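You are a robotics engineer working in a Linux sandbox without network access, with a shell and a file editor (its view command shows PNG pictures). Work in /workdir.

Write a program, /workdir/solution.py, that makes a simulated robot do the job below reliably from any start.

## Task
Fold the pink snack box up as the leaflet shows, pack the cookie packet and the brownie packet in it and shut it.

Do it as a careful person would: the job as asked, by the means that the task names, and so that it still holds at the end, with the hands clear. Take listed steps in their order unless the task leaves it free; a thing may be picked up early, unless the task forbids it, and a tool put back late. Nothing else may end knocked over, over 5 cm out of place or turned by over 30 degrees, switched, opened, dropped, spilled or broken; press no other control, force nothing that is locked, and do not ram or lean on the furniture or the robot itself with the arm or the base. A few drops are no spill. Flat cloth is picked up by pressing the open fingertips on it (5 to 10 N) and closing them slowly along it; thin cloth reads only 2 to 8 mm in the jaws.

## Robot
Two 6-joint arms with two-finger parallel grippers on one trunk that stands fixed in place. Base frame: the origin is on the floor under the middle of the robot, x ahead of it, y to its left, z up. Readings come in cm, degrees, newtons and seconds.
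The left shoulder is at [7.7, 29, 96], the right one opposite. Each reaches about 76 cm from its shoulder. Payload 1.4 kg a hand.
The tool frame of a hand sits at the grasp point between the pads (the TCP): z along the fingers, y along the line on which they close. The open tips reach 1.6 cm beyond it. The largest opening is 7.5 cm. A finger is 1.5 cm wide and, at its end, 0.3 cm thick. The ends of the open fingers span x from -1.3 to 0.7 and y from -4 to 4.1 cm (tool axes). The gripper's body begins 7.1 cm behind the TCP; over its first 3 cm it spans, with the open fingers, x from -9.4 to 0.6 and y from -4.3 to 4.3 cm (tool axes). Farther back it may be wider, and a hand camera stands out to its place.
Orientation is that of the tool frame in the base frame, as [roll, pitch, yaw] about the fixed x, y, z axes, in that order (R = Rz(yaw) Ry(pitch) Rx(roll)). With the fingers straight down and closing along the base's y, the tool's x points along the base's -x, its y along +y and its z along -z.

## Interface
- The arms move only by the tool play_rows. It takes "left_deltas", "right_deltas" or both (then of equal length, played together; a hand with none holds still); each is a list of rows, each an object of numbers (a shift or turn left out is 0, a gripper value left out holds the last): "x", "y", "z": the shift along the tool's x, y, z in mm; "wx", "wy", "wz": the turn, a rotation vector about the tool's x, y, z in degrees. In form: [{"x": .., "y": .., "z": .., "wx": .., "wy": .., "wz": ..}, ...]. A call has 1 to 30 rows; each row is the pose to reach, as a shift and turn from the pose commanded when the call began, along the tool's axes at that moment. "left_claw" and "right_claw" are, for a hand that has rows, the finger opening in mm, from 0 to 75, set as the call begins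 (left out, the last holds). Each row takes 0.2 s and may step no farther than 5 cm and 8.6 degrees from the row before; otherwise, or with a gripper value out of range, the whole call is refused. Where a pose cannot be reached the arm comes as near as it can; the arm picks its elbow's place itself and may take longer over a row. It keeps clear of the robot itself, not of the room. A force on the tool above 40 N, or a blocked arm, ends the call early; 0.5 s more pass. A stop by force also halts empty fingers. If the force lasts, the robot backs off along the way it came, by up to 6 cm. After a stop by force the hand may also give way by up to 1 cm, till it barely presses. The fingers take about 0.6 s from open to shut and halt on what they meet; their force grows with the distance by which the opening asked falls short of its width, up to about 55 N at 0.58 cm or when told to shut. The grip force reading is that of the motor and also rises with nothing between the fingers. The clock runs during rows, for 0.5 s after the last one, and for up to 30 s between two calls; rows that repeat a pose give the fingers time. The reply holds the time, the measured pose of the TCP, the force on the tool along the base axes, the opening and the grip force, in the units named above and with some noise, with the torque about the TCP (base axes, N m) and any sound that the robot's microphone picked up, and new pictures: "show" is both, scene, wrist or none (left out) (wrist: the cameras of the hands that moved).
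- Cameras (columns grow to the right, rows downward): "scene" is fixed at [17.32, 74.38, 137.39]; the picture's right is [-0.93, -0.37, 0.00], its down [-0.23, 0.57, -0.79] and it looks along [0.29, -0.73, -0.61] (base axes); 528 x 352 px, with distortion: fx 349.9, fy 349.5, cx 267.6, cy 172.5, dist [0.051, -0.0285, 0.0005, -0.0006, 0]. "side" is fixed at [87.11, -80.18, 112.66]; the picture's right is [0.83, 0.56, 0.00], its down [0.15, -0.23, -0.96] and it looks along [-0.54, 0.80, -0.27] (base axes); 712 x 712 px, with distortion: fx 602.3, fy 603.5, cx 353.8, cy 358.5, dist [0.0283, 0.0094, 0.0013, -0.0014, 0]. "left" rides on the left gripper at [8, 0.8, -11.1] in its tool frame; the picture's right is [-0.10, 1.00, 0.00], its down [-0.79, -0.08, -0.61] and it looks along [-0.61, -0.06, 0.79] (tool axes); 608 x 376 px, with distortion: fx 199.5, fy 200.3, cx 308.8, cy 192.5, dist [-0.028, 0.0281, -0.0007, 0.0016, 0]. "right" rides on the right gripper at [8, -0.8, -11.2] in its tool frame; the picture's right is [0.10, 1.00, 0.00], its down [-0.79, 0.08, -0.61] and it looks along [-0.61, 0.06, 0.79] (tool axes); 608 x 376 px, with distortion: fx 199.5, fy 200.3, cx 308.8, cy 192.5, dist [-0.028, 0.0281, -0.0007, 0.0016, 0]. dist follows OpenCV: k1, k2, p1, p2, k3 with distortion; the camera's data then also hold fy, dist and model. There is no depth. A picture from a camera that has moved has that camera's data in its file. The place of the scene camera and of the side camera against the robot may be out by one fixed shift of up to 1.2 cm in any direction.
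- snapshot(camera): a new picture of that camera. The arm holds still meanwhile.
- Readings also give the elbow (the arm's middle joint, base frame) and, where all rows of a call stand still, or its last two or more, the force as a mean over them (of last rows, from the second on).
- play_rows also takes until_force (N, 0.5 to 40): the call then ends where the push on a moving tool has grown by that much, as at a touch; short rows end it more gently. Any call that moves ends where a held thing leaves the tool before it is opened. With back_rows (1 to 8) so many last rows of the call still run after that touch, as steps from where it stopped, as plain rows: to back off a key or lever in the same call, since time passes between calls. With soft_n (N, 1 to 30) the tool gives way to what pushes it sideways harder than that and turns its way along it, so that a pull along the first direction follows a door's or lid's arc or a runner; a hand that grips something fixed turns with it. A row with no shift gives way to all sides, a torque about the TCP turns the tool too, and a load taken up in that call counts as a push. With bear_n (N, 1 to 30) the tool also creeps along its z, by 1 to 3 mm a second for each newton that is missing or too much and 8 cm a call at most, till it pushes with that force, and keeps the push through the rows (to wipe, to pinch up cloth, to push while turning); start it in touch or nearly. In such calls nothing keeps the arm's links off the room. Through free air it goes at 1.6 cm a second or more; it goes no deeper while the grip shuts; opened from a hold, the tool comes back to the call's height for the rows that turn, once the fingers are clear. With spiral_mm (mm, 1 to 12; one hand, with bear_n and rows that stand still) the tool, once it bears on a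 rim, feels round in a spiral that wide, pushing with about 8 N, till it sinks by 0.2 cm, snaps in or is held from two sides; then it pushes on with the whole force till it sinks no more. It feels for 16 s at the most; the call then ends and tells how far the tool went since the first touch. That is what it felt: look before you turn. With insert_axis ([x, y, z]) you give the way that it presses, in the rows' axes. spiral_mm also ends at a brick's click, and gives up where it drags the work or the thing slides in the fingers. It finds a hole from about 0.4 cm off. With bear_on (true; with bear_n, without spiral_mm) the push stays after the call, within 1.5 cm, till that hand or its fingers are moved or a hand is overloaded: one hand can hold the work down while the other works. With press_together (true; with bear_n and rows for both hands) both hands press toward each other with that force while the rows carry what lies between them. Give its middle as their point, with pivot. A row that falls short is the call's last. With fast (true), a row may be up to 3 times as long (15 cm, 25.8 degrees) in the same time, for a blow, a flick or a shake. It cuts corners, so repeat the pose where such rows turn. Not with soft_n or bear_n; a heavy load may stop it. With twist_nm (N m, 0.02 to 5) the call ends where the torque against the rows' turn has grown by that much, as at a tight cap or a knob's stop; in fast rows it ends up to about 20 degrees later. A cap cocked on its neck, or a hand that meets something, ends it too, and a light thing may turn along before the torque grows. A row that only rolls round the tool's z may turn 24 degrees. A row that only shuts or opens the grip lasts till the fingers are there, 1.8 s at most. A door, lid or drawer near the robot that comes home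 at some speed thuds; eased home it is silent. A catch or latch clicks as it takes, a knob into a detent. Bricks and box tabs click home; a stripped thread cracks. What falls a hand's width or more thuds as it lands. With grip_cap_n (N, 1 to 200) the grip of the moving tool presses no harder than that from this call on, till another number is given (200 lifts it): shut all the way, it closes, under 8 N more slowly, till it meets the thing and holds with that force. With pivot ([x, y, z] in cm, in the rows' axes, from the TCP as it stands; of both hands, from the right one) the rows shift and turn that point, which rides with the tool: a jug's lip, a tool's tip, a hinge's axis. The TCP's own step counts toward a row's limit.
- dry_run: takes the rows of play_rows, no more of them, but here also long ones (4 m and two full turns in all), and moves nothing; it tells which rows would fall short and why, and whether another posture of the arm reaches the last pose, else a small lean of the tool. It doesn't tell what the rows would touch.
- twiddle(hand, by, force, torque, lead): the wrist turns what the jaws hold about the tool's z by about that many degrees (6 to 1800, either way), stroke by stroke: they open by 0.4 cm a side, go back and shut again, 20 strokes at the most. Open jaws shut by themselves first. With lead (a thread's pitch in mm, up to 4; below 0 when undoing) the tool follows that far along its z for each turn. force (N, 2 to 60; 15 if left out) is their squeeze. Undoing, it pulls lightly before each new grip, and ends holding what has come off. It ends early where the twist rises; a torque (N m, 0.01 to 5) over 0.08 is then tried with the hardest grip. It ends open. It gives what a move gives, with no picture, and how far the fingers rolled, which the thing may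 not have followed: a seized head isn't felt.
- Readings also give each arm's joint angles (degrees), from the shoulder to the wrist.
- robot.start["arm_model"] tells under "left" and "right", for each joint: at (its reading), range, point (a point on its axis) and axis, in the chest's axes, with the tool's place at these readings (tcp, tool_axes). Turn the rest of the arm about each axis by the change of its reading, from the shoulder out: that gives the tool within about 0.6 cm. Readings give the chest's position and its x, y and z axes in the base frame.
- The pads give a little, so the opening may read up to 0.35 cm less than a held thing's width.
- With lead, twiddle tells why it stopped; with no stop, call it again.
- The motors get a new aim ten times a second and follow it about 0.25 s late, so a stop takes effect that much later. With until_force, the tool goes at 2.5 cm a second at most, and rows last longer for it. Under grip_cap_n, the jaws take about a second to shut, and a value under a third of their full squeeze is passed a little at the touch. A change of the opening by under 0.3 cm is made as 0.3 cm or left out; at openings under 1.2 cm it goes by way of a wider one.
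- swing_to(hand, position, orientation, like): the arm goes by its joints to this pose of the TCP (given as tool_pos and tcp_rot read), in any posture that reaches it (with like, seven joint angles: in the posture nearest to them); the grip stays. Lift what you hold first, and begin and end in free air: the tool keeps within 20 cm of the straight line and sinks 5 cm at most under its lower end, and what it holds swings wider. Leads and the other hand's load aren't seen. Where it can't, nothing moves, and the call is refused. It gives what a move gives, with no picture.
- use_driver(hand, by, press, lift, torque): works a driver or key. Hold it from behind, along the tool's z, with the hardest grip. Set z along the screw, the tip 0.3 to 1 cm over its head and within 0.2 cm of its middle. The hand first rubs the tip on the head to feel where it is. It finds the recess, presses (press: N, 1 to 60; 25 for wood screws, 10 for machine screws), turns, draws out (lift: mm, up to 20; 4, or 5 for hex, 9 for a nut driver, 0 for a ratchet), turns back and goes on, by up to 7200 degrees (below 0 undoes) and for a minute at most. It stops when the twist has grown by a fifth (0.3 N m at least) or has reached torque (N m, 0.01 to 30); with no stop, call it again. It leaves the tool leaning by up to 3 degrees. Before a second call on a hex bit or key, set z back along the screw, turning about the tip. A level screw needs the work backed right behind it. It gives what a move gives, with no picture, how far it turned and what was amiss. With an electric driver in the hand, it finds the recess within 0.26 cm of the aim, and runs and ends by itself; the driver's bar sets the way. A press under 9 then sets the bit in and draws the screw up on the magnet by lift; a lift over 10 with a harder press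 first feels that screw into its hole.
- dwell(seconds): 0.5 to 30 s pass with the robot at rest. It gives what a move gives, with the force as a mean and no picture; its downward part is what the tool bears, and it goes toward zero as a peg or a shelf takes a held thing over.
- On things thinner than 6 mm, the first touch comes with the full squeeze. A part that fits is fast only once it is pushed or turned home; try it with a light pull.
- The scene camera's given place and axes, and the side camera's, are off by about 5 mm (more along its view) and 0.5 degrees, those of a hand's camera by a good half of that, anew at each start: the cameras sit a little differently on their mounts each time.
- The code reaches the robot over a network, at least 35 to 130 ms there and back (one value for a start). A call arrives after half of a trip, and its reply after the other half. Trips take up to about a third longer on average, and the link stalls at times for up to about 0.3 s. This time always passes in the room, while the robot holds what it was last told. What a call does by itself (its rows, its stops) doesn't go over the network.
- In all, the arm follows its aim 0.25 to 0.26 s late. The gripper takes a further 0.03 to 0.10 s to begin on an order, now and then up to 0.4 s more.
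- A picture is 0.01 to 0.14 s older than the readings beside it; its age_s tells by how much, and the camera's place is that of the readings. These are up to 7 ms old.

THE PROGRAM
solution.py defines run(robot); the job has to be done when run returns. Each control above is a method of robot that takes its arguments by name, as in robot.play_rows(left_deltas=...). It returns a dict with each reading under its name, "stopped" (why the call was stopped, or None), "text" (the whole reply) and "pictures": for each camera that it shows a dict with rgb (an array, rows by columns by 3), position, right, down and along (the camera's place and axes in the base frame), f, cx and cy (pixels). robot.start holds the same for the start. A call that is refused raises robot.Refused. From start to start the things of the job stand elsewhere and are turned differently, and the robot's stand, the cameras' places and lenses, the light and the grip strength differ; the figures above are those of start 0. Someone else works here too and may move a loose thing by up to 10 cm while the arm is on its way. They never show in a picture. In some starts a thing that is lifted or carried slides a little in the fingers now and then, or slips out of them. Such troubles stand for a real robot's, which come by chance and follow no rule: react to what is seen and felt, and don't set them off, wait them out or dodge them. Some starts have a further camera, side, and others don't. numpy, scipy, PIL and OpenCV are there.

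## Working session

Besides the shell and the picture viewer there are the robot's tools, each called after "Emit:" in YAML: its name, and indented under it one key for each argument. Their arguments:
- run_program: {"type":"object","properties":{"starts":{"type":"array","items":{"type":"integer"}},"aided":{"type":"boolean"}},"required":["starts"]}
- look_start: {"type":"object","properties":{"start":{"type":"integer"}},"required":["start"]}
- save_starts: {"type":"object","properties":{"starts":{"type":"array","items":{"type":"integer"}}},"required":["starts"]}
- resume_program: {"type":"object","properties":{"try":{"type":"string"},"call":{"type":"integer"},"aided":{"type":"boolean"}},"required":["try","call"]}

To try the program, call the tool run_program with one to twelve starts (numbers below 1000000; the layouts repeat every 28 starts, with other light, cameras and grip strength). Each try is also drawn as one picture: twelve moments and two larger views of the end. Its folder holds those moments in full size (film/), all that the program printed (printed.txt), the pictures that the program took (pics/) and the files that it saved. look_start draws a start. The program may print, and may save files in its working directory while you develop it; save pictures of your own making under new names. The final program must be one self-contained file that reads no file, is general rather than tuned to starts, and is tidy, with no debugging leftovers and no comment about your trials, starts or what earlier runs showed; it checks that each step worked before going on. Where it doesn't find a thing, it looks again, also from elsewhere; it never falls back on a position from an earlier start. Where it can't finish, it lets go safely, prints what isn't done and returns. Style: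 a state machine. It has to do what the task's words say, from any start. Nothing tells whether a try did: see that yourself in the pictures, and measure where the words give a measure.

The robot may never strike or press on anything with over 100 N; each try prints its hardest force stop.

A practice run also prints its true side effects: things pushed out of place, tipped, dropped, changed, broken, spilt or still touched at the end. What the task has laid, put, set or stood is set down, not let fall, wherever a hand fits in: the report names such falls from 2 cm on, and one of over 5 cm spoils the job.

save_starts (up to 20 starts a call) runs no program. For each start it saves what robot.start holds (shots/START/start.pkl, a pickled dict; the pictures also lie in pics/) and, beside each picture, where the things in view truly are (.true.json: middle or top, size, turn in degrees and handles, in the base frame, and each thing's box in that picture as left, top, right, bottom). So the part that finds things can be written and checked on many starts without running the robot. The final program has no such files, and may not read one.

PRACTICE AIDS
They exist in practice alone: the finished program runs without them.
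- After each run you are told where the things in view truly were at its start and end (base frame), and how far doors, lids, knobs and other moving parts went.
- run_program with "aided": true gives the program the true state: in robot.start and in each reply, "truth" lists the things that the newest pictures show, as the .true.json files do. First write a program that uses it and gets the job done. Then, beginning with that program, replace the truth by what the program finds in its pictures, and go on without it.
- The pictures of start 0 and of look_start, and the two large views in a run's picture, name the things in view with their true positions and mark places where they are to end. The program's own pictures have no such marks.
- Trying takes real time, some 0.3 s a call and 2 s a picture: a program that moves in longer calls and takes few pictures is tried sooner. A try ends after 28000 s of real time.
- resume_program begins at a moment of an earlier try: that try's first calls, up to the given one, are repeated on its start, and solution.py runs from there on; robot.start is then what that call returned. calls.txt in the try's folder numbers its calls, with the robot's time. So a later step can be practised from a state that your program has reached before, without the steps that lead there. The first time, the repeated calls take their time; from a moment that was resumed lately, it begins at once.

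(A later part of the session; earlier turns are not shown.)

```bash
cd /workdir && cat src/arm.py
```

```text
# ---------------------------------------------------------------- moving
STIFFNESS = np.array([80.0, 80.0, 80.0, 10.0, 10.0, 10.0]) * math.pi / 180    # N m per degree
FRICTION = np.array([0.3, 0.95, 0.85, 0.8, 0.72, 0.75])                       # degrees of lag
SWEEP = np.array([1.0, 1.0, 0.8, 0.5, 0.4, 0.25])                             # how far each joint carries the hand
LATE = np.array([0.0, 0.0, 0.0, 0.6, 0.6, 0.6])                               # rows by which the wrist trails
TIP = np.array([0.0, 0.0, 1.6])
OTHER = {'left': 'right', 'right': 'left'}
NO_BALLS = np.zeros((0, 4))
SHELF_X, SHELF_Z = 16.7, 86.2
ENOUGH_SEEN = 25
ROOM = np.r_[np.clip(0.16 * (1.2 - hand_balls(0.0)[:, 2]), 0, 1.8), [2.0] * 15]


def shelf_gaps(balls):
    """The gaps between an arm's balls and the beam that the arms stand on."""
    P = balls[:, :3]
    gaps = np.hypot(np.maximum(P[:, 0] - SHELF_X, 0), np.maximum(np.abs(P[:, 2] - SHELF_Z) - 5.3, 0)) - balls[:, 3]
    gaps[-5:] = np.inf
    return gaps


def berths(a, b):
    """The robot keeps its other arm this much farther from a hand's camera, and from a wrist or link, than from the rest."""
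    camera, link = (a[:, 3:] == CAMERA_RADIUS) * 1.3 + (b[:, 3] == CAMERA_RADIUS) * 1.3, (a[:, 3:] >= WRIST_RADIUS) | (b[:, 3] >= WRIST_RADIUS)
    return np.maximum(camera, 2.7 * link)


class Setback(Exception):
    """A step that has not worked."""


def need(condition, otherwise):
    if not condition:
        raise Setback(otherwise)


class Step:
    """A pose to pass through, with the force that the fingertips are to exert there."""

    def __init__(self, T, force=(0, 0, 0), at=TIP):
        self.T, self.force, self.at = T, np.array(force, float), np.array(at, float)

    def moved(self, shift):
        return Step(pose(None, shift) @ self.T, self.force, self.at)

    def back(self, distance):
        return Step(self.T @ pose(None, (0, 0, -distance)), at=self.at)

    def pushing(self, force):
        return Step(self.T, force, self.at)

    def toward(self, other, s):
        at = other.at
        A, B = self.T @ pose(None, at), other.T @ pose(None, at)
        return Step(blend(A, B, s) @ pose(None, -at), self.force + s * (other.force - self.force), at)


def as_step(step):
    return step if isinstance(step, Step) else Step(step)


class Arm:
    """Turns true poses and forces into commands for a soft arm with joint friction."""

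    def __init__(self, side, world, start):
        self.side, self.world, self.supposed = side, world, None
        self.command = read_pose(start, side)
        self.joints = solve_arm(side, self.command)[0]
        self.opening = start[side + '_gripper_width']
        self.way, self.learnt = np.zeros(6), np.zeros((2, 6))
        self.nudge, self.nudged_at = np.zeros(6), self.joints
        self.wanted = self.joints
        self.goal = Step(self.pose())
        self.load = NO_BALLS
        self.in_step = False

    def ordered(self, step):
        """The joint angles that would be ordered for this step, and the reach that it leaves to spare."""
        q, spare, _ = solve_arm(self.side, step.T)
        q = q - self.world.x[World.OFFSET[self.side]]
        return q + self.give(q, step) if step.force.any() else q, spare

    def strain(self, step):
        """0 for a step well within the arm's limits, over 3 for one beyond them."""
        q, spare = self.ordered(as_step(step))
        room = min((q - LIMITS[:, 0]).min(), (LIMITS[:, 1] - q).min(), (q[2] - 28) * 0.7, spare * 12)
        return (max(11 - room, 0) / 5) ** 2

    def faded(self, joints):
        """The part of the last picture's correction that still holds at these joint angles."""
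        return self.nudge * math.exp(-np.sum(((joints - self.nudged_at) / 40.0) ** 2))

    def local(self, joints):
        M = shifted(self.world.lens[self.side], self.world.x[World.MOUNT[self.side]])
        return shifted(M, self.faded(joints)) @ inv(M)

    def pose(self):
        if self.supposed is not None:
            return self.supposed
        return forward(self.side, self.joints + self.world.x[World.OFFSET[self.side]])[0] @ self.local(self.joints)

    def balls(self):
        return np.vstack([arm_balls(self.side, self.pose(), self.opening), carried(self.pose(), self.load)])

    def joints_for(self, T):
        offset = self.world.x[World.OFFSET[self.side]]
        q = solve_arm(self.side, T)[0] - offset
        return solve_arm(self.side, T @ inv(self.local(q)))[0] - offset

    def give(self, q, step):
        T, J = forward(self.side, q)
        return J.T @ np.r_[step.force, np.cross(T[:3, :3] @ step.at / 100, step.force)] / STIFFNESS

    def lag(self, q):
        """How far each joint stays behind its command, by the way that it last went."""
        T = forward(self.side, q)[0]
        load = np.linalg.norm((apply(T, (-TOOL_OFF, 0, -LINK6)) - BASE[self.side])[:2]) - 30
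        band = FRICTION + (0, 0.037 * load, 0, 0, 0, 0)
        up, down = band + self.learnt[0], self.learnt[1] - band
        return (up + down) / 2 + self.way * (up - down) / 2 - (0, 0.1 + 0.012 * load, 0, 0, 0, 0)

    def plan(self, steps):
        commands = []
        for step in steps:
            q = self.joints_for(step.T)
            self.way = np.clip(self.way + 10 * (q - self.wanted), -1, 1)
            aimed = q + LATE * (q - self.wanted) + self.lag(q) + self.give(q, step)
            self.wanted, self.goal = q, step
            commands.append(forward(self.side, np.clip(aimed, LIMITS[:, 0] + 0.5, LIMITS[:, 1] - 0.5))[0])
        return commands

    def rows(self, commands):
        back, rows = inv(self.command), []
        for T in commands:
            D = back @ T
            rows.append(dict(zip(('x', 'y', 'z', 'wx', 'wy', 'wz'), map(float, np.r_[D[:3, 3] * 10, turn_of(D[:3, :3])]))))
        self.command = commands[-1]
        return rows

    def learn(self):
        """In free air, what is left between the wanted and the reached joint angles is friction."""
        error = self.wanted - self.joints
        self.learnt = np.clip(self.learnt + 0.8 * error * np.array([self.way > 0.8, self.way < -0.8]), -0.8, 0.8)

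    def anchor(self):
        """Take the place that the hand has got to as the place that it was sent to."""
        self.goal = Step(self.pose(), self.goal.force, self.goal.at)
        self.wanted = self.joints_for(self.goal.T)

    def force(self):
        """The force that the fingertips exert, from how far the joints stand off their command."""
        T, J = forward(self.side, self.joints)
        off = solve_arm(self.side, self.command)[0] - self.joints - self.lag(self.joints)
        lever = T[:3, :3] @ self.goal.at / 100
        A = (J[:3] + np.cross(J[3:].T, lever).T).T / STIFFNESS[:, None]
        return np.linalg.lstsq(A, off, rcond=None)[0]


class Rig:
    """The robot's two arms and cameras, and what has been seen with them."""

    def __init__(self, robot):
        self.robot, self.reply = robot, robot.start
        self.world = World(robot.start)
        self.arms = {s: Arm(s, self.world, robot.start) for s in BASE}
        self.things, self.table, self.clicks = NO_BALLS, None, 0

    def take(self, reply):
        self.reply = reply
        self.clicks += reply['text'].count('click')
        for side, arm in self.arms.items():
            arm.joints = solve_arm(side, read_pose(reply, side))[0]
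            arm.opening = reply[side + '_gripper_width']
        return reply

    def swing(self, side, T):
        arm = self.arms[side]
        q = arm.joints_for(T)
        C = forward(side, q)[0]
        angles = Rotation.from_matrix(C[:3, :3]).as_euler('xyz', degrees=True)
        self.take(self.robot.swing_to(hand=side, position=C[:3, 3].tolist(), orientation=angles.tolist()))
        arm.command, arm.goal, arm.wanted, arm.in_step = C, Step(T), arm.joints, True
        arm.way = np.clip((q - arm.joints) / FRICTION, -1, 1)

    def regain(self, side):
        """After a move was cut short, give the arm a known command again, away from the robot if it is too near."""
        arm = self.arms[side]
        for _ in range(3):
            try:
                if not arm.in_step:
                    self.swing(side, arm.goal.T)
            except self.robot.Refused:
                self.move({side: arm.goal.moved((3.0, 0, 2.0))}, speed=20)

    def move(self, paths, speed=12.0, turn=30.0, claws=None, rest=1, **options):
        """Lead the hands through these steps together; speed in cm and turn in degrees a second."""
        claws = claws or {}
        paths = {s: [as_step(p) for p in (path if isinstance(path, list) else [path])]
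                 for s, path in paths.items()}
        for side in claws:
            paths.setdefault(side, [self.arms[side].goal])
        count = max(len(p) for p in paths.values())
        paths = {s: [self.arms[s].goal] + p + [p[-1]] * (count - len(p)) for s, p in paths.items()}
        shares = [max(max(np.linalg.norm(apply(p[i].T, TIP) - apply(p[i + 1].T, TIP)) / speed,
                          np.linalg.norm(turn_of(p[i].T[:3, :3].T @ p[i + 1].T[:3, :3])) / turn,
                          np.linalg.norm(p[i].force - p[i + 1].force) / 15, 1e-3) for p in paths.values()) / 0.2
                  for i in range(count)]
        ends = np.r_[0, np.cumsum(shares)]
        marks = np.interp(np.linspace(0, ends[-1], math.ceil(ends[-1]) + 1)[1:], ends, np.arange(count + 1))
        for batch in np.array_split(marks, math.ceil(len(marks) / 26)):
            parts = [(min(int(m), count - 1), m - min(int(m), count - 1)) for m in batch]
            parts += parts[-1:] * (rest if batch[-1] == marks[-1] else 1)
            commands = {s: self.arms[s].plan([p[i].toward(p[i + 1], k) for i, k in parts]) for s, p in paths.items()}
            if not self.play(commands, claws, **options):
                return False
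        return True

    def play(self, commands, claws, **options):
        dense = {s: [] for s in commands}
        for i in range(len(next(iter(commands.values())))):
            last = {s: dense[s][-1] if i else self.arms[s].command for s in commands}
            n = max(math.ceil(max(np.linalg.norm(last[s][:3, 3] - c[i][:3, 3]) / 4.8,
                                  np.linalg.norm(turn_of(last[s][:3, :3].T @ c[i][:3, :3])) / 8.3, 0.1))
                    for s, c in commands.items())
            for s, c in commands.items():
                dense[s] += [blend(last[s], c[i], (k + 1) / n) for k in range(n)]
        for k in range(0, len(next(iter(dense.values()))), 30):
            call = {s + '_deltas': self.arms[s].rows(c[k:k + 30]) for s, c in dense.items()}
            call.update({s + '_claw': float(np.clip(w * 10, 0, 75)) for s, w in claws.items()})
            reply = self.take(self.robot.play_rows(**call, **options))
            if reply['stopped'] or 'out of reach' in reply['text']:
                for side in BASE if reply['stopped'] else commands:
                    arm = self.arms[side]
                    arm.command = forward(side, arm.joints + (0 if reply['stopped'] else arm.lag(arm.joints)))[0]
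                    arm.wanted, arm.goal, arm.in_step = arm.joints, Step(arm.pose(), at=arm.goal.at), False
                return False
        return True

    def insist(self, paths, speed=12.0, rest=1, **options):
        """Move, and go on where the move stops only because card has slid between the fingers."""
        goals = {side: arm.goal for side, arm in self.arms.items()}
        goals.update({side: path[-1] if isinstance(path, list) else path for side, path in paths.items()})
        done = self.move(paths, speed, rest=rest, **options)
        for _ in range(3):
            if not done and 'held thing' in (self.reply['stopped'] or ''):
                done = self.move(goals, speed, rest=rest)
        return done

    def miss(self, side):
        arm = self.arms[side]
        return apply(arm.goal.T, arm.goal.at) - apply(arm.pose(), arm.goal.at)

    def settle(self, side, within=0.12, tries=3):
        """In free air: correct the command until the fingertips are where they should be."""
        arm = self.arms[side]
        for _ in range(tries):
            arm.learn()
            if np.linalg.norm(self.miss(side)) < within:
                break
            error = arm.joints_for(arm.goal.T) - arm.joints
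            arm.way = np.where(np.abs(error) > 0.12, np.sign(error), 0.7 * arm.way)
            self.play({side: arm.plan([arm.goal] * 2)}, {})

    def touch(self, side, step, way=-UP):
        """Go to this step and on along the way until the fingertips stop. Gives how far past it they got."""
        arm, reached = self.arms[side], []
        for depth in np.arange(0.45, 2.5, 0.45):
            self.move({side: step.moved(way * depth)}, speed=2.5)
            reached.append((apply(arm.pose(), step.at) - apply(step.T, step.at)) @ way)
            if len(reached) > 1 and reached[-1] - reached[-2] < 0.2:
                break
        arm.goal = step.moved(way * reached[-1])
        arm.wanted = arm.joints_for(arm.goal.T)
        return reached[-1]

    def room(self, balls, frames, other):
        """For each ball, the gap to the card, the table, the things on it and the other arm."""
        others = np.vstack([other, self.things])
        near = cdist(balls[:, :3], others[:, :3]) - others[:, 3] - 1.0
        near[:, :len(other)] -= berths(balls, other)
        fixed = np.minimum(balls[:, 2] - self.world.x[World.TABLE], near.min(1)) - balls[:, 3]
        if self.table:
            fixed = np.minimum(fixed, self.table.gaps(balls, self.world.x[World.TABLE]))
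        return np.minimum(fixed, panel_gaps(frames, balls).min(0))

    def gaps(self, side, step, opening, frames, other):
        """For each ball of the arm at this step, the gap to the nearest thing."""
        step = as_step(step)
        balls = arm_balls(side, step.T, opening)
        shelf = shelf_gaps(balls)
        if shelf.min() < 4 + np.linalg.norm(step.force) / 2:
            shelf = shelf_gaps(arm_balls(side, forward(side, self.arms[side].ordered(step)[0])[0], opening))
        return np.minimum.reduce([shelf, 2 * shelf - 1.6, self.room(balls, frames, other)])

    def trouble(self, side, step, opening, frames, other):
        """How near this step comes to a collision or to the arm's limits; 0 where there is room."""
        lack = np.maximum(ROOM - self.gaps(side, step, opening, frames, other), 0)
        return float((lack ** 2).max() + 0.05 * (lack ** 2).sum()) + self.arms[side].strain(step)

    def route(self, side, T, opening):
        """Joint angles on a short way to this pose that keeps clear of everything."""
        arm, frames = self.arms[side], self.world.frames()
        other = self.arms[OTHER[side]].balls()
        a, b = solve_arm(side, arm.goal.T)[0], solve_arm(side, T)[0]

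        def gaps(q):
            T = forward(side, q)[0]
            own = self.gaps(side, T, opening, frames, other)
            return np.r_[own, self.room(carried(T, arm.load), frames, other)] if len(arm.load) else own
        ends = gaps(a), gaps(b)

        def lack(q):
            need = np.minimum(ends[0] + 0.06 * np.abs(q - a).max(), ends[1] + 0.06 * np.abs(q - b).max())
            return (np.minimum(need, 2.2) - 0.2 - gaps(q)).max()

        def dense(path):
            return [p + (q - p) * s for p, q in zip(path, path[1:])
                    for s in np.linspace(0, 1, int(np.abs((q - p) * SWEEP).max() / 2.5) + 2)[1:]]

        random, paths = np.random.default_rng(0), [[a, b]]
        for k in range(500):
            size = random.uniform(0.2, 1.5)
            shift = size * (random.normal(0, 1, 6) * (9, 6, 8, 14, 14, 10) - (0, 12, 0, 0, 0, 0))
            shares = [random.random()] if k % 2 else [0.3 * random.random(), 1 - 0.3 * random.random()]
            vias = [a + s * (b - a) + shift + size * random.normal(0, 4, 6) for s in shares]
            paths.append([a, *np.clip(vias, LIMITS[:, 0] + 3, LIMITS[:, 1] - 3), b])
        paths.sort(key=lambda path: np.linalg.norm(np.diff(path, axis=0) * SWEEP, axis=1).sum())
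        best, least = paths[0], np.inf
        for path in paths:
            points, worst = path[1:-1] + list(random.permutation(dense(path))), 0.0
            for q in points:
                worst = max(worst, lack(q))
                if worst >= least:
                    break
            else:
                best, least = path, worst
                if least <= 0:
                    break
        if least > 0: print('route', side, 'lack', round(least, 2))  #D
        return dense(best)

    def travel(self, side, goal, opening=None):
        """Bring the hand to this step through free air."""
        goal = as_step(goal)
        arm = self.arms[side]
        for _ in range(2):
            self.regain(side)
            route = self.route(side, goal.T, max(opening or 0, arm.opening))
            path = [Step(forward(side, q)[0], at=goal.at) for q in route[:-1]] + [goal]
            if self.move({side: path}, speed=18, turn=40, claws=None if opening is None else {side: opening}):
                return
        need(np.linalg.norm(apply(arm.pose(), TIP) - apply(goal.T, TIP)) < 2.5, f'the {side} arm is stopped on its way')

    def balls(self):
        return np.vstack([arm.balls() for arm in self.arms.values()])

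    def view(self, camera, reply=None):
        view = View(camera, (reply or self.robot.snapshot(camera=camera))['pictures'][camera])
        if camera in BASE:
            arm = self.arms[camera]
            view.joints = arm.joints = solve_arm(camera, view.given @ inv(self.world.lens[camera]))[0]
            view.nudge = arm.faded(arm.joints)
        view.mind(self.world.camera(view), self.balls())
        return view

    def adopt(self, fit, views):
        self.world.accept(fit, views)
        for view in views:
            if view.name in BASE:
                self.arms[view.name].nudge, self.arms[view.name].nudged_at = view.nudge, view.joints

    def look(self, *cameras, otherwise=()):
        """Take pictures and fit the estimate to them, starting from it and from each of these other states."""
        views, world = [self.view(c) for c in cameras], self.world
        for view in views:
            if view.name in BASE:
                world.fit_tips(view, self.arms[view.name].opening)
        fit = world.recognise(views, otherwise)
        if fit['share'] > 0.5 and fit['seen'].sum() >= ENOUGH_SEEN:
            self.adopt(fit, views)
        return fit, views
```

```bash
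cd /workdir && cat t52.py; cat t50.py; ls; ls runs 2>/dev/null | tail -15; sed -n 1,30p seg.sh; cat src/dev.py | head -135
```

```text
import pickle, glob, re, sys
d,a,b=sys.argv[1],int(sys.argv[2]),int(sys.argv[3])
L=pickle.load(open(glob.glob('runs/'+d+'*')[0]+'/log.pkl','rb'))
N=['front wall','back wall','right front ear','right back ear','right outer wall','right wall top','right inner wall']
for e in L:
    if a<=e['n']<=b:
        t={x['name'][15:]:x for x in e.get('truth') or []}
        print(e['n'],' '.join(f"{t[k]['now']:6.1f}" if k in t else '     -' for k in N), e.get('right_grip_force'), e.get('right_gripper_width'), 'click' if 'click' in e['text'] else '')
import pickle, glob, re, sys
TR={'front wall':'F','back wall':'B','right front ear':'efR','right back ear':'ebR','right wall top':'tR','right inner wall':'iR','right outer wall':'oR','lid':'lid','right lid wing':'wR'}
for d in sorted(glob.glob('runs/03[6-9]_start*')+glob.glob('runs/04*_start*')):
    try: txt=open(d+'/out.txt').read().split('\n')
    except: continue
    st={}; rows=[]; 
    def upd(l):
        for k,v in re.findall(r' (\w+)=(-?\d+)(?= |$)',l): st[k]=int(v)
    out=''; locks=0; fin=False
    for l in txt:
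        if ' look ' in l: continue
        upd(l)
        g=lambda *ks:' '.join(f'{k}{st.get(k,0)}' for k in ks)
        if ' squared r' in l: out+=' sq '+g('B')
        if ' left r' in l: out+='>'+str(st.get('B'))+' '+g('ebR','ebL')
        if ' outer r' in l: out+=' |o '+g('oR','B','wR')
        if ' roll 25 r' in l and not fin: out+=' |r25 '+g('F','B','wR')
        if ' roll 100 r' in l and not fin: out+=' |r100 '+g('F','B','tR')
        if re.search(r' lock (6|10|4|8|14) r',l): locks+=1; last=g('F','B','tR')
        if '-> place_box' in l or 'give_up' in l or (locks and '-> fold_side' in l): fin=True; break
    if locks: print(d[5:17].replace('start',''),out,'| n',locks,last)
__pycache__
an1.py
an2.py
an3.py
an4.py
bench.py
cal.pkl
cal0.py
cal1.py
e1.py
e2.py
e3.py
e4.py
e5.py
e6.py
e7.py
e8.py
e9.py
ed.py
fake.py
fing.pkl
fing.py
fing2.py
fk
fk3.txt
fk9.txt
fkall.sh
geo.py
last.sh
ld.py
mapA.txt
mapB.txt
mapC.txt
mapD.txt
mapF.txt
maps.py
mk.sh
mont.py
old_sol.py
ortho.npy
ov.py
p1.py
p2.py
pics
polys.py
relook.py
replay.py
runs
seg.sh
shots
solution.py
src
src_c10
src_c12
src_c14
src_c15
src_c16a
src_c16b
start0
t1.py
t10.py
t11.py
t12.py
t13.py
t14.py
t15.py
t16.py
t17.py
t18.py
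t19.py
t2.py
t20.py
t21.py
t22.py
t23.py
t24.py
t25.py
t26.py
t27.py
t28.py
t29.py
t3.py
t30.py
t31.py
t32.py
t33.py
t34.py
t35.py
t40.py
t41.py
t42.py
t43.py
t44.py
t45.py
t50.py
t51.py
t52.py
t7.py
t8.py
t9.py
top.py
v
vr.py
vt.py
040_start137
040_start138
041_start130
042_start140
042_start141
042_start142
042_start143
042_start144
042_start147
042_start149
042_start151
042_start154
042_start157
042_start159
042_start163
#!/bin/bash
# seg.sh RUN FROM TO : log lines between two checkpoints
awk -v a=$2 -v b=$3 '/^== /{n=$2+0; if(n>=b&&on){print substr($0,1,60); exit} if(n>=a&&!on){on=1; print substr($0,1,40); next} if(on){print substr($0,1,40); next}} on{print substr($0,1,170)}' runs/$1*/out.txt
import pickle, os, builtins, glob, json
from PIL import Image
np.set_printoptions(precision=2, suppress=True, linewidth=160)
REAL = 'runs' in os.getcwd()
_out = open("out.txt", "w") if REAL else None
def print(*a, **k):
    builtins.print(*a, file=_out, flush=True)
TRUE = {'front wall':'front','back wall':'back','right front ear':'ear_fR','left front ear':'ear_fL','right back ear':'ear_bR','left back ear':'ear_bL','right outer wall':'outerR','left outer wall':'outerL','right wall top':'topR','left wall top':'topL','right inner wall':'innerR','left inner wall':'innerL','lid':'lid','right lid wing':'wingR','left lid wing':'wingL','tuck flap':'tuck'}
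def truth_of(rep):
    out = {}
    for t in rep.get('truth') or []:
        n = t['name']
        out['box' if n == 'pink snack box' else TRUE.get(n[15:], n)] = t
    return out
SHORT = lambda k: k.replace('ear_', 'e').replace('outer', 'o').replace('inner', 'i').replace('top', 't').replace('wing', 'w').replace('front', 'F').replace('back', 'B')
_last = {}
def tline(rep, full=False):
    t = truth_of(rep); b = t.get('box'); now = {SHORT(k): round(t[k]['now']) for k in HINGES if k in t}
    for n in SNACKS:
        p = t.get(n + ' packet')
        if p: now[n[:2]] = f"{p['centre'][0]},{p['centre'][1]},{p['centre'][2]},{p['yaw']:.0f}" + (f",t{p['tilt']}" if p['tilt'] else '')
    if b: now['box'] = f"{b['centre'][0]},{b['centre'][1]},{b['yaw']:.0f}" + (f",t{b['tilt']},z{b['centre'][2]}" if b['tilt'] else '')
    out = ' '.join(f'{k}={v}' for k, v in now.items() if (v != 0 if full else v != _last.get(k, 0)))
    _last.update(now); return out
class Spy:
    def __init__(s, robot): s.robot = robot; s.start = robot.start; s.log = [dict(robot.start, call='start', n=0)]; s.n = 0; s.rig = None
    def __getattr__(s, name):
        if name.startswith('__'): raise AttributeError(name)
        if name == 'Refused': return s.robot.Refused
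        def f(**k):
            r = getattr(s.robot, name)(**k); s.n += 1
            e = dict(r, call=name, n=s.n, wall=time.time())
            if s.rig:
                e['cmd'] = {h: a.command.copy() for h, a in s.rig.arms.items()}; e['x'] = s.rig.world.x.copy(); e['P'] = s.rig.world.P.astype('f4') if name == 'snapshot' else None
                if name == 'snapshot': e['balls'] = s.rig.balls()
            s.log.append(e)
            if r.get('stopped'): print(s.n, 'STOP', r['stopped'])
            for l in r['text'].split('\n'):
                if ('sound' in l or 'heard' in l or 'click' in l or 'thud' in l or 'short' in l) : print(s.n, '  >>', l[:150])
            return r
        return f
def brief(g, h, tag='', at=None):
    if not REAL: return
    a = g.arms[h]; B = g.world.box(); at = a.goal.at if at is None else at; f = lambda v, n: ','.join(f'{x:.{n}f}' for x in v)
    print(g.robot.n, tag, h[0], f(apply(inv(B) @ a.pose(), at), 1), 'F', f(B[:3, :3].T @ a.force(), 0), 'w', round(a.opening, 2), tline(g.reply))
def use_truth(g, spread=2.0):
    for k, t in truth_of(g.reply).items():
        if k in HINGES: g.world.expect(spread if abs(t['now']) > 0.5 else 0.3, **{k: t['now']})
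def report(g, fit, views, tag=''):
    if not REAL: return
    W = g.world; t = truth_of(g.robot.log[-1]); b = t.get('box')
    for v in views: Image.fromarray(overlay(W, v, 1)).save(f'o{g.robot.n:03d}_{v.name}.jpg', quality=90)
    err = ' '.join(f"{SHORT(k)}={W.angle(k):.0f}" + (f"/{t[k]['now']:.0f}" if k in t else '') for k in HINGES if W.doubt(k) > 0.4 and (abs(W.angle(k) - t[k]['now']) > 2.5 if k in t else abs(W.angle(k)) > 3))
    x = W.x[W.PLACE]
    print(g.robot.n, 'look', tag, '+'.join(v.name[0] for v in views), f"{fit['share']:.2f} n{fit['seen'].sum():.0f}", (f"d {x[0]-b['centre'][0]:.1f},{x[1]-b['centre'][1]:.1f},{(x[2]-b['yaw']+180)%360-180:.1f}" if b else f'{x}'), err, f'tip {W.x[40]:.0f}/{b["tilt"] if b else 0}' if W.x[40] > 1 else '')
def explain(j, side, cost, poses, other):
    import sys
    poses = [(*p, other)[:4] for p in poses]; tr = [j.rig.trouble(side, *p) for p in poses]; n = int(np.argmax(tr)); T, w, F, other = poses[n]; who = sys._getframe(1)
    while who.f_code.co_name in ('choose', 'plan_push', 'pusher', '<lambda>', 'make_room', 'plan'): who = who.f_back
    if any(a.supposed is not None for a in j.rig.arms.values()) or max(tr) < (1.0 if REAL else float(os.environ.get('TR', 1.2))) or (who.f_code.co_name in ('plan_ear', 'place_blank', 'shove_blank') and cost > 3.9): return
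    gaps = j.rig.gaps(side, T, w, F, other); i = np.maximum(ROOM - gaps, 0).argmax(); S_ = T; T = as_step(T).T; b = arm_balls(side, T, w); pg = panel_gaps(F, b)[:, i]
    what = NAMES[pg.argmin()] if pg.min() < gaps[i] + 0.01 else 'table' if b[i, 2] - b[i, 3] - j.world.x[36] < gaps[i] + 0.01 else 'shelf' if b[i, 0] < 25 else 'other'
    print(' plan', who.f_code.co_name, side[0], f'cost {cost:.1f} worst {n}/{len(poses)} {tr[n]:.1f} strain {j.rig.arms[side].strain(S_):.1f} ball {i} gap {gaps[i]:.1f} {what}', solve_arm(side, T)[0].round().astype(int))
def spotted(j, name, view, T, share):
    if not REAL: return
    p = truth_of(j.rig.robot.log[-1]).get(name + ' packet'); im = view.rgb.copy()
    cv2.polylines(im, [view.project(j.world.camera(view), apply(T, np.c_[SNACK_OUTLINE, [0] * 4])).round().astype(np.int32)], True, (0, 255, 0))
    Image.fromarray(im).save(f's{j.rig.robot.n:03d}_{name}.jpg', quality=90)
    print(j.rig.robot.n, 'spot', name, view.name[0], f'{share:.2f}', *((T[:3, 3] - p['centre']).round(1), round((math.degrees(math.atan2(T[1, 0], T[0, 0])) - p['yaw'] + 90) % 180 - 90)) if p else [T[:3, 3]])
def upgrade(j):
    j.__dict__.setdefault('locked', []); j.__dict__.setdefault('felt_shut', False); j.__dict__.setdefault('packed', {}); j.__dict__.setdefault('visits', collections.Counter()); j.cargo = j.cargo if isinstance(j.__dict__.get('cargo'), Cargo) else None
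    for a in j.rig.arms.values(): a.supposed = None
def mapped(j):
    tb = j.rig.table; print('edge', tb.edge)
    if not REAL: return
    im = np.zeros(tb.bare.shape + (3,), np.uint8); im[tb.bare] = (0, 120, 200); im[tb.to_board < 0] = (0, 200, 0); im[tb.to_tall < 0] = (220, 0, 0); im[int(tb.edge - 10), ::2] = 255
    im = cv2.resize(im[::-1, ::-1], None, fx=2, fy=2, interpolation=0); t = {k: v for e in j.rig.robot.log for k, v in truth_of(e).items()}
    polys = [apply(j.world.box(), np.c_[o, [0] * len(o)]) for o in OUTLINE] + [apply(T, np.c_[SNACK_OUTLINE, [0] * 4]) for T in j.snacks.values()]
    if 'snack board' in t: polys.append(apply(pose(rot(UP, t['snack board']['yaw']), t['snack board']['centre']), [(-8.5, -7, 0), (8.5, -7, 0), (8.5, 7, 0), (-8.5, 7, 0)]))
    for P in polys: cv2.polylines(im, [np.round(np.c_[(69.5 - P[:, 1]) * 2, (99.5 - P[:, 0]) * 2]).astype(np.int32)], True, (255, 200, 220))
    Image.fromarray(im).save(f'map{start_no()}.png')
def start_no():
    return int(re.findall(r'start(\d+)', os.getcwd())[-1]) if REAL else int(os.environ.get('ST', 21))
import re
VAR = lambda: start_no() // 28
def key_of(rep): return f"{start_no()}_{rep['time']:.1f}_{rep['left_tool_pos'][0]:.1f}_{rep['right_tool_pos'][1]:.1f}"
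def run(robot):
    s = Spy(robot); state = 'begin'
    if robot.start['time'] <= 1: job = Job(s)
    else:
        found = []
        for f in glob.glob(f'/workdir/runs/*start{start_no()}*/ck_*.key'):
            k = json.load(open(f)); found.append((abs(k['time'] - robot.start['time']) + sum(np.abs(np.subtract(k[n], robot.start[n])).sum() for n in ('left_tool_pos', 'right_tool_pos')), f))
        d, f = min(found); print('resume', f, round(d, 2))
        state, s.n, job = pickle.load(open(f[:-4] + '.pkl', 'rb')); job = thaw(job); upgrade(job); job.rig.robot = s; job.rig.take(robot.start)
        state = RESUME_AS or state
    s.rig = g = job.rig
    try:
        while state and state != STOP_AT:
            state = job.advance(state)
            if 'time' not in s.log[-1]: g.take(s.dwell(seconds=0.5))
            last = s.log[-1]; print(f"== {s.n} t{last['time']:.0f} c{time.process_time():.0f} ->", state, tline(last, True) if REAL else '')
            if REAL:
                g.robot = None; reply, g.reply = g.reply, None
                pickle.dump((state, s.n, freeze(job)), open(f'ck_{s.n:03d}_{state}.pkl', 'wb')); g.robot, g.reply = s, reply
                json.dump({'time': last['time'], **{n: list(map(float, last[n])) for n in ('left_tool_pos', 'right_tool_pos')}}, open(f'ck_{s.n:03d}_{state}.key', 'w'))
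    except Exception:
        import traceback; print(traceback.format_exc())
    finally:
        if REAL: pickle.dump(s.log, open('log.pkl', 'wb'))
def freeze(o, memo=None):
    memo = {} if memo is None else memo
    if type(o).__name__ in ('Job', 'Rig', 'Arm', 'World', 'Step', 'Table'):
        if id(o) not in memo:
            memo[id(o)] = d = {'__class': type(o).__name__}; d.update({k: freeze(v, memo) if k not in ('views', 'sights') else [] for k, v in o.__dict__.items()})
        return memo[id(o)]
    if type(o).__name__ == 'Cargo': return {'__cargo': {k: freeze(v, memo) for k, v in o._asdict().items()}}
    if isinstance(o, collections.Counter): return o
    if type(o).__name__ == 'Roll': return {'__roll': tuple(o)}
    return {k: freeze(v, memo) for k, v in o.items()} if isinstance(o, dict) else o
def thaw(d, memo=None):
    memo = {} if memo is None else memo
    if isinstance(d, dict) and '__class' in d:
        if id(d) not in memo:
            memo[id(d)] = o = object.__new__(globals()[d['__class']]); o.__dict__.update({k: thaw(v, memo) for k, v in d.items() if k != '__class'})
        return memo[id(d)]
    if isinstance(d, dict) and '__cargo' in d: return Cargo(**thaw(d['__cargo'], memo))
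    if isinstance(d, collections.Counter): return d
    if isinstance(d, dict) and '__roll' in d: return Roll(*d['__roll'])
    return {k: thaw(v, memo) for k, v in d.items()} if isinstance(d, dict) else d
STOP_AT = RESUME_AS = None
```

```bash
cd /workdir && for r in 042_start151 042_start163; do echo "#### $r"; awk '/ outer r /{on=1} on{print substr($0,1,150)} /give_up/{if(on)exit}' runs/$r/out.txt | grep -v "look" | head -60; done
```

```text
#### 042_start151
174 outer r 9.9,-1.1,10.1 F -2,0,-1 w 0.0 oR=79 tR=8 iR=7 box=38.0,21.1,-80
175 carried l -5.2,-6.1,4.4 F 0,0,-0 w 0.24 F=89 tR=7 iR=6 box=38.0,21.0,-80
180 carried l -5.1,-6.0,4.5 F 0,-0,-1 w 0.24 F=88 ebR=89 oR=82 tR=5 iR=4 wR=1 box=39.3,10.9,-96,t1,z76.3
184 roll 25 r 7.4,-1.7,9.9 F -3,1,-2 w 2.49 F=89 ebR=90 oR=90 tR=13 iR=11 box=39.3,10.9,-96
185 roll 50 r 5.6,-1.5,8.9 F -2,1,-4 w 4.19 ebR=91 tR=35 iR=14
186 roll 75 r 4.4,-1.4,7.0 F 0,1,-3 w 5.29 ebR=90 tR=64 iR=13
187 roll 100 r 4.9,-1.4,5.0 F 1,1,-3 w 5.59 ebR=89 oR=84 tR=94
188 roll 122 r 5.3,-1.3,4.4 F 1,1,-6 w 4.61 tR=86 iR=31
189 roll 140 r 6.4,-1.2,3.3 F 1,1,-5 w 3.62 efR=89 oR=88 tR=98 iR=40
190 shut r 7.8,-1.1,3.2 F 0,1,-2 w 1.78 efR=90 oR=89 tR=97 iR=63
== 190 t524 c162 -> lock_side F=89 B=87 efR=90 ebR=89 oR=89 tR=97 iR=63 wR=1 efL=94 ebL=94 oL=1 co=32.6,-7.6,77.6,-19 br=40.9,-10.4,77.6,-19 box=39.3,
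191 lock 200 r 7.8,-1.1,3.3 F 0,1,-2 w 1.59 ebR=90 oR=90 tR=88 iR=74
192 lock 6 r 7.9,-1.2,3.0 F -1,2,-16 w 1.68 ebR=89 oR=89 tR=90 iR=72
193 lock 25 r 7.9,-1.1,3.1 F -1,2,-6 w 1.63 ebR=90 tR=88 iR=74
194 lock 25 r 7.9,-0.9,3.1 F 0,1,-2 w 1.74 ebR=89 tR=90 iR=72
195 carried l -5.1,-6.2,4.3 F 0,0,-1 w 0.24 F=87 efR=89 iR=73
195 carried r 8.3,-1.5,4.6 F 0,-0,0 w 1.73 
197 lock 200 r 7.8,-1.0,3.1 F 1,1,-1 w 1.52 efR=90 ebR=90 oR=90 tR=83 iR=82
198 lock 10 r 8.0,-1.2,2.8 F -0,1,-20 w 1.56 oR=89 tR=84 efL=93
199 lock 25 r 7.8,-1.0,3.1 F -0,2,-5 w 1.53 tR=83 iR=83
200 lock 25 r 7.8,-0.8,3.0 F 1,0,-1 w 1.72 efR=89 ebR=89 tR=84 iR=80
201 carried l -5.1,-5.8,4.3 F 0,0,-1 w 0.24 F=91 efR=90 tR=85 iR=79 box=39.3,10.8,-96
201 carried r 8.4,-1.3,4.5 F 0,-0,0 w 1.73 
203 lock 200 r 7.9,-0.9,3.0 F 1,0,-1 w 1.29 F=92 ebR=90 oR=90 tR=74 iR=96
204 lock 4 r 8.0,-0.9,2.8 F -0,1,-13 w 1.34 F=91 iR=97
205 lock 25 r 8.0,-0.9,2.9 F -1,1,-5 w 1.27 F=92 tR=73 iR=98
206 lock 25 r 7.8,-0.7,3.1 F 0,0,-1 w 1.78 oR=89 tR=75 iR=89
207 carried l -5.0,-6.2,4.3 F 0,0,-1 w 0.24 F=87 efR=89 ebR=89 oR=88 tR=77 iR=87
207 carried r 8.4,-1.3,4.6 F 0,0,-0 w 1.79 
209 lock 200 r 8.1,-0.9,3.1 F -0,0,-2 w 0.87 F=86 B=86 efR=90 ebR=90 oR=90 tR=69 iR=111 box=39.3,10.8,-97
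210 lock 8 r 8.2,-1.0,2.8 F -1,1,-18 w 0.87 
211 lock 25 r 8.1,-0.8,3.0 F -1,1,-6 w 0.87 
212 lock 25 r 7.8,-0.7,3.0 F 0,-0,-1 w 1.78 efR=89 ebR=89 oR=88 tR=70 iR=94
213 carried l -5.2,-5.7,4.6 F 1,0,-3 w 0.24 F=92 efR=90 oR=89 tR=71 box=39.3,10.8,-96,t2,z76.3
213 carried r 8.4,-1.0,4.7 F -0,-0,-1 w 1.78 
215 lock 200 r 8.2,-0.6,3.1 F -0,-0,-1 w 0.86 ebR=90 oR=90 tR=69 iR=111 box=39.3,10.8,-97,t1,z76.2
216 lock 14 r 8.7,-0.9,2.3 F -1,0,-24 w 0.86 box=39.4,10.8,-97
The tabs of a side wall do not click home
217 STOP stopped in row 2 (right hand): the force on the tool passed its limit at 40 N (the readings are from after the stop); the commanded pose is n
217 lock 200 r 7.9,-1.4,0.5 F -1,-0,1 w 3.55 tR=70 iR=108
218 lock 200 r 5.3,-1.0,4.6 F -0,0,1 w 5.55 ebR=89 oR=87 tR=66 iR=69 co=32.5,-8.0,77.6,-18 br=40.9,-10.7,77.6,-18 box=39.5,10.8,-97
219 lock 200 r 6.0,-1.2,8.4 F 0,0,1 w 4.15 oR=86 tR=64 iR=68
== 221 t580 c163 -> give_up F=92 B=86 efR=90 ebR=89 oR=86 tR=63 iR=67 wR=1 efL=93 ebL=94 oL=1 co=32.5,-8.0,77.6,-18 br=40.9,-10.7,77.6,-18 box=39.5,10
#### 042_start163
206 outer r 9.5,-0.7,10.1 F -2,-0,-1 w 0.0 F=89 B=89 oR=78 tR=8 iR=7 box=43.0,9.9,-104
210 carried l -4.3,-5.7,4.7 F 1,-0,-1 w 0.24 F=87 oR=79 tR=5 iR=4 efL=96 box=43.3,7.5,-94,t2,z76.3
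214 roll 25 r 7.0,-1.2,10.1 F -3,1,-2 w 2.49 F=89 oR=90 tR=10 iR=8 box=43.1,7.8,-94,t1,z76.2
215 roll 50 r 5.7,-1.0,9.0 F -2,0,-3 w 4.18 tR=24 iR=14 box=43.1,7.8,-93
216 roll 75 r 4.7,-1.0,7.1 F -1,0,-4 w 5.28 tR=51 iR=12
217 roll 100 r 4.7,-1.1,5.1 F 0,0,-3 w 5.59 oR=87 tR=82 box=43.0,7.8,-93
218 roll 122 r 5.4,-1.0,4.4 F -0,1,-6 w 4.69 oR=80 tR=89 iR=21
219 roll 140 r 5.9,-0.9,3.9 F 1,1,-7 w 3.61 oR=82 tR=77 iR=44
220 shut r 7.4,-0.8,3.6 F 0,1,-3 w 1.5 efR=90 ebR=90 oR=89 tR=98 iR=61
== 220 t649 c220 -> lock_side F=89 B=89 efR=90 ebR=90 oR=89 tR=98 iR=61 wR=1 efL=96 ebL=91 oL=1 co=52.0,-15.0,77.6,-108 br=49.3,-23.4,77.6,-108 box=43
221 lock 200 r 7.4,-0.8,3.6 F 0,1,-3 w 1.32 F=88 tR=95 iR=66
222 lock 6 r 7.5,-1.1,2.9 F -1,2,-15 w 1.41 box=43.1,7.8,-93
223 lock 25 r 7.4,-0.8,3.3 F -1,2,-6 w 1.36 
224 lock 25 r 7.3,-0.7,3.2 F 1,1,-2 w 1.72 tR=96 iR=61 box=43.0,7.8,-94
225 carried l -4.3,-6.3,4.3 F 1,0,-1 w 0.24 F=87 box=43.0,7.9,-94
225 carried r 7.8,-1.3,4.8 F 0,0,-0 w 1.72 
227 lock 200 r 7.3,-0.9,3.1 F 1,1,-1 w 1.43 efR=89 tR=95 iR=66
228 lock 10 r 7.6,-1.4,2.3 F 0,1,-17 w 1.54 tR=94
229 lock 25 r 7.3,-0.8,2.9 F -0,2,-4 w 1.5 iR=67
230 lock 25 r 7.3,-0.7,3.4 F 1,1,-2 w 1.85 ebR=89 tR=93 iR=61
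231 carried l -4.4,-6.0,4.3 F 1,0,-1 w 0.24 F=91 efR=90 ebR=90 box=43.0,7.9,-94,t1,z76.2
231 carried r 7.6,-1.3,4.9 F 0,0,-0 w 1.85 
233 lock 200 r 7.3,-0.8,3.3 F 1,1,-2 w 1.36 tR=92 iR=70 box=43.0,7.9,-94
234 lock 4 r 7.4,-1.0,2.8 F -0,2,-12 w 1.47 
235 lock 25 r 7.4,-0.8,3.1 F -1,2,-5 w 1.41 tR=89 iR=74
236 lock 25 r 7.2,-0.7,3.3 F 0,1,-2 w 1.85 oR=88 tR=88 iR=67 box=43.0,7.8,-94
237 carried l -4.3,-6.3,4.2 F -0,0,-1 w 0.24 F=86 efR=89 ebR=89 iR=66 box=43.0,7.9,-94
237 carried r 7.5,-1.3,4.9 F -0,0,-1 w 1.85 
239 lock 200 r 7.4,-0.7,3.2 F 1,1,-1 w 1.36 efR=90 ebR=90 oR=89 tR=90 iR=72
240 lock 8 r 7.4,-1.1,2.5 F -0,1,-16 w 1.45 efR=89
241 lock 25 r 7.4,-0.7,3.0 F -1,2,-5 w 1.43 iR=73
242 lock 25 r 7.3,-0.5,3.4 F 0,0,-2 w 1.67 tR=91 iR=68
243 carried l -4.5,-5.8,4.3 F 1,0,-2 w 0.24 F=92 efR=90 tR=90 box=43.0,7.9,-94,t1,z76.3
243 carried r 7.7,-1.1,5.0 F 0,0,-1 w 1.67 
245 lock 200 r 7.4,-0.6,3.2 F 1,0,-1 w 1.3 tR=87 iR=77 box=43.1,7.9,-94
246 lock 14 r 7.6,-1.3,2.1 F 0,1,-23 w 1.34 
The tabs of a side wall do not click home
247 STOP stopped in row 2 (right hand): the force on the tool passed its limit at 40 N (the readings are from after the stop); the commanded pose is n
247 lock 200 r 6.1,-1.5,0.4 F -0,-1,1 w 3.3 tR=86 iR=78 ebL=90 box=43.1,7.8,-95
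248 lock 200 r 5.2,-1.1,5.4 F -2,1,-2 w 5.5 B=88 lid=0 efR=89 ebR=89 oR=66 tR=66 iR=50 box=43.1,7.6,-95,t1,z76.2
249 lock 200 r 6.6,-1.5,8.6 F -2,1,-1 w 4.18 ebR=87 oR=51 tR=56 iR=44 box=43.1,7.6,-96
== 251 t709 c221 -> give_up F=92 B=88 efR=89 ebR=87 oR=51 tR=56 iR=44 wR=1 efL=96 ebL=90 oL=1 co=52.0,-15.0,77.6,-108 br=49.3,-23.4,77.6,-108 box=43.1
```

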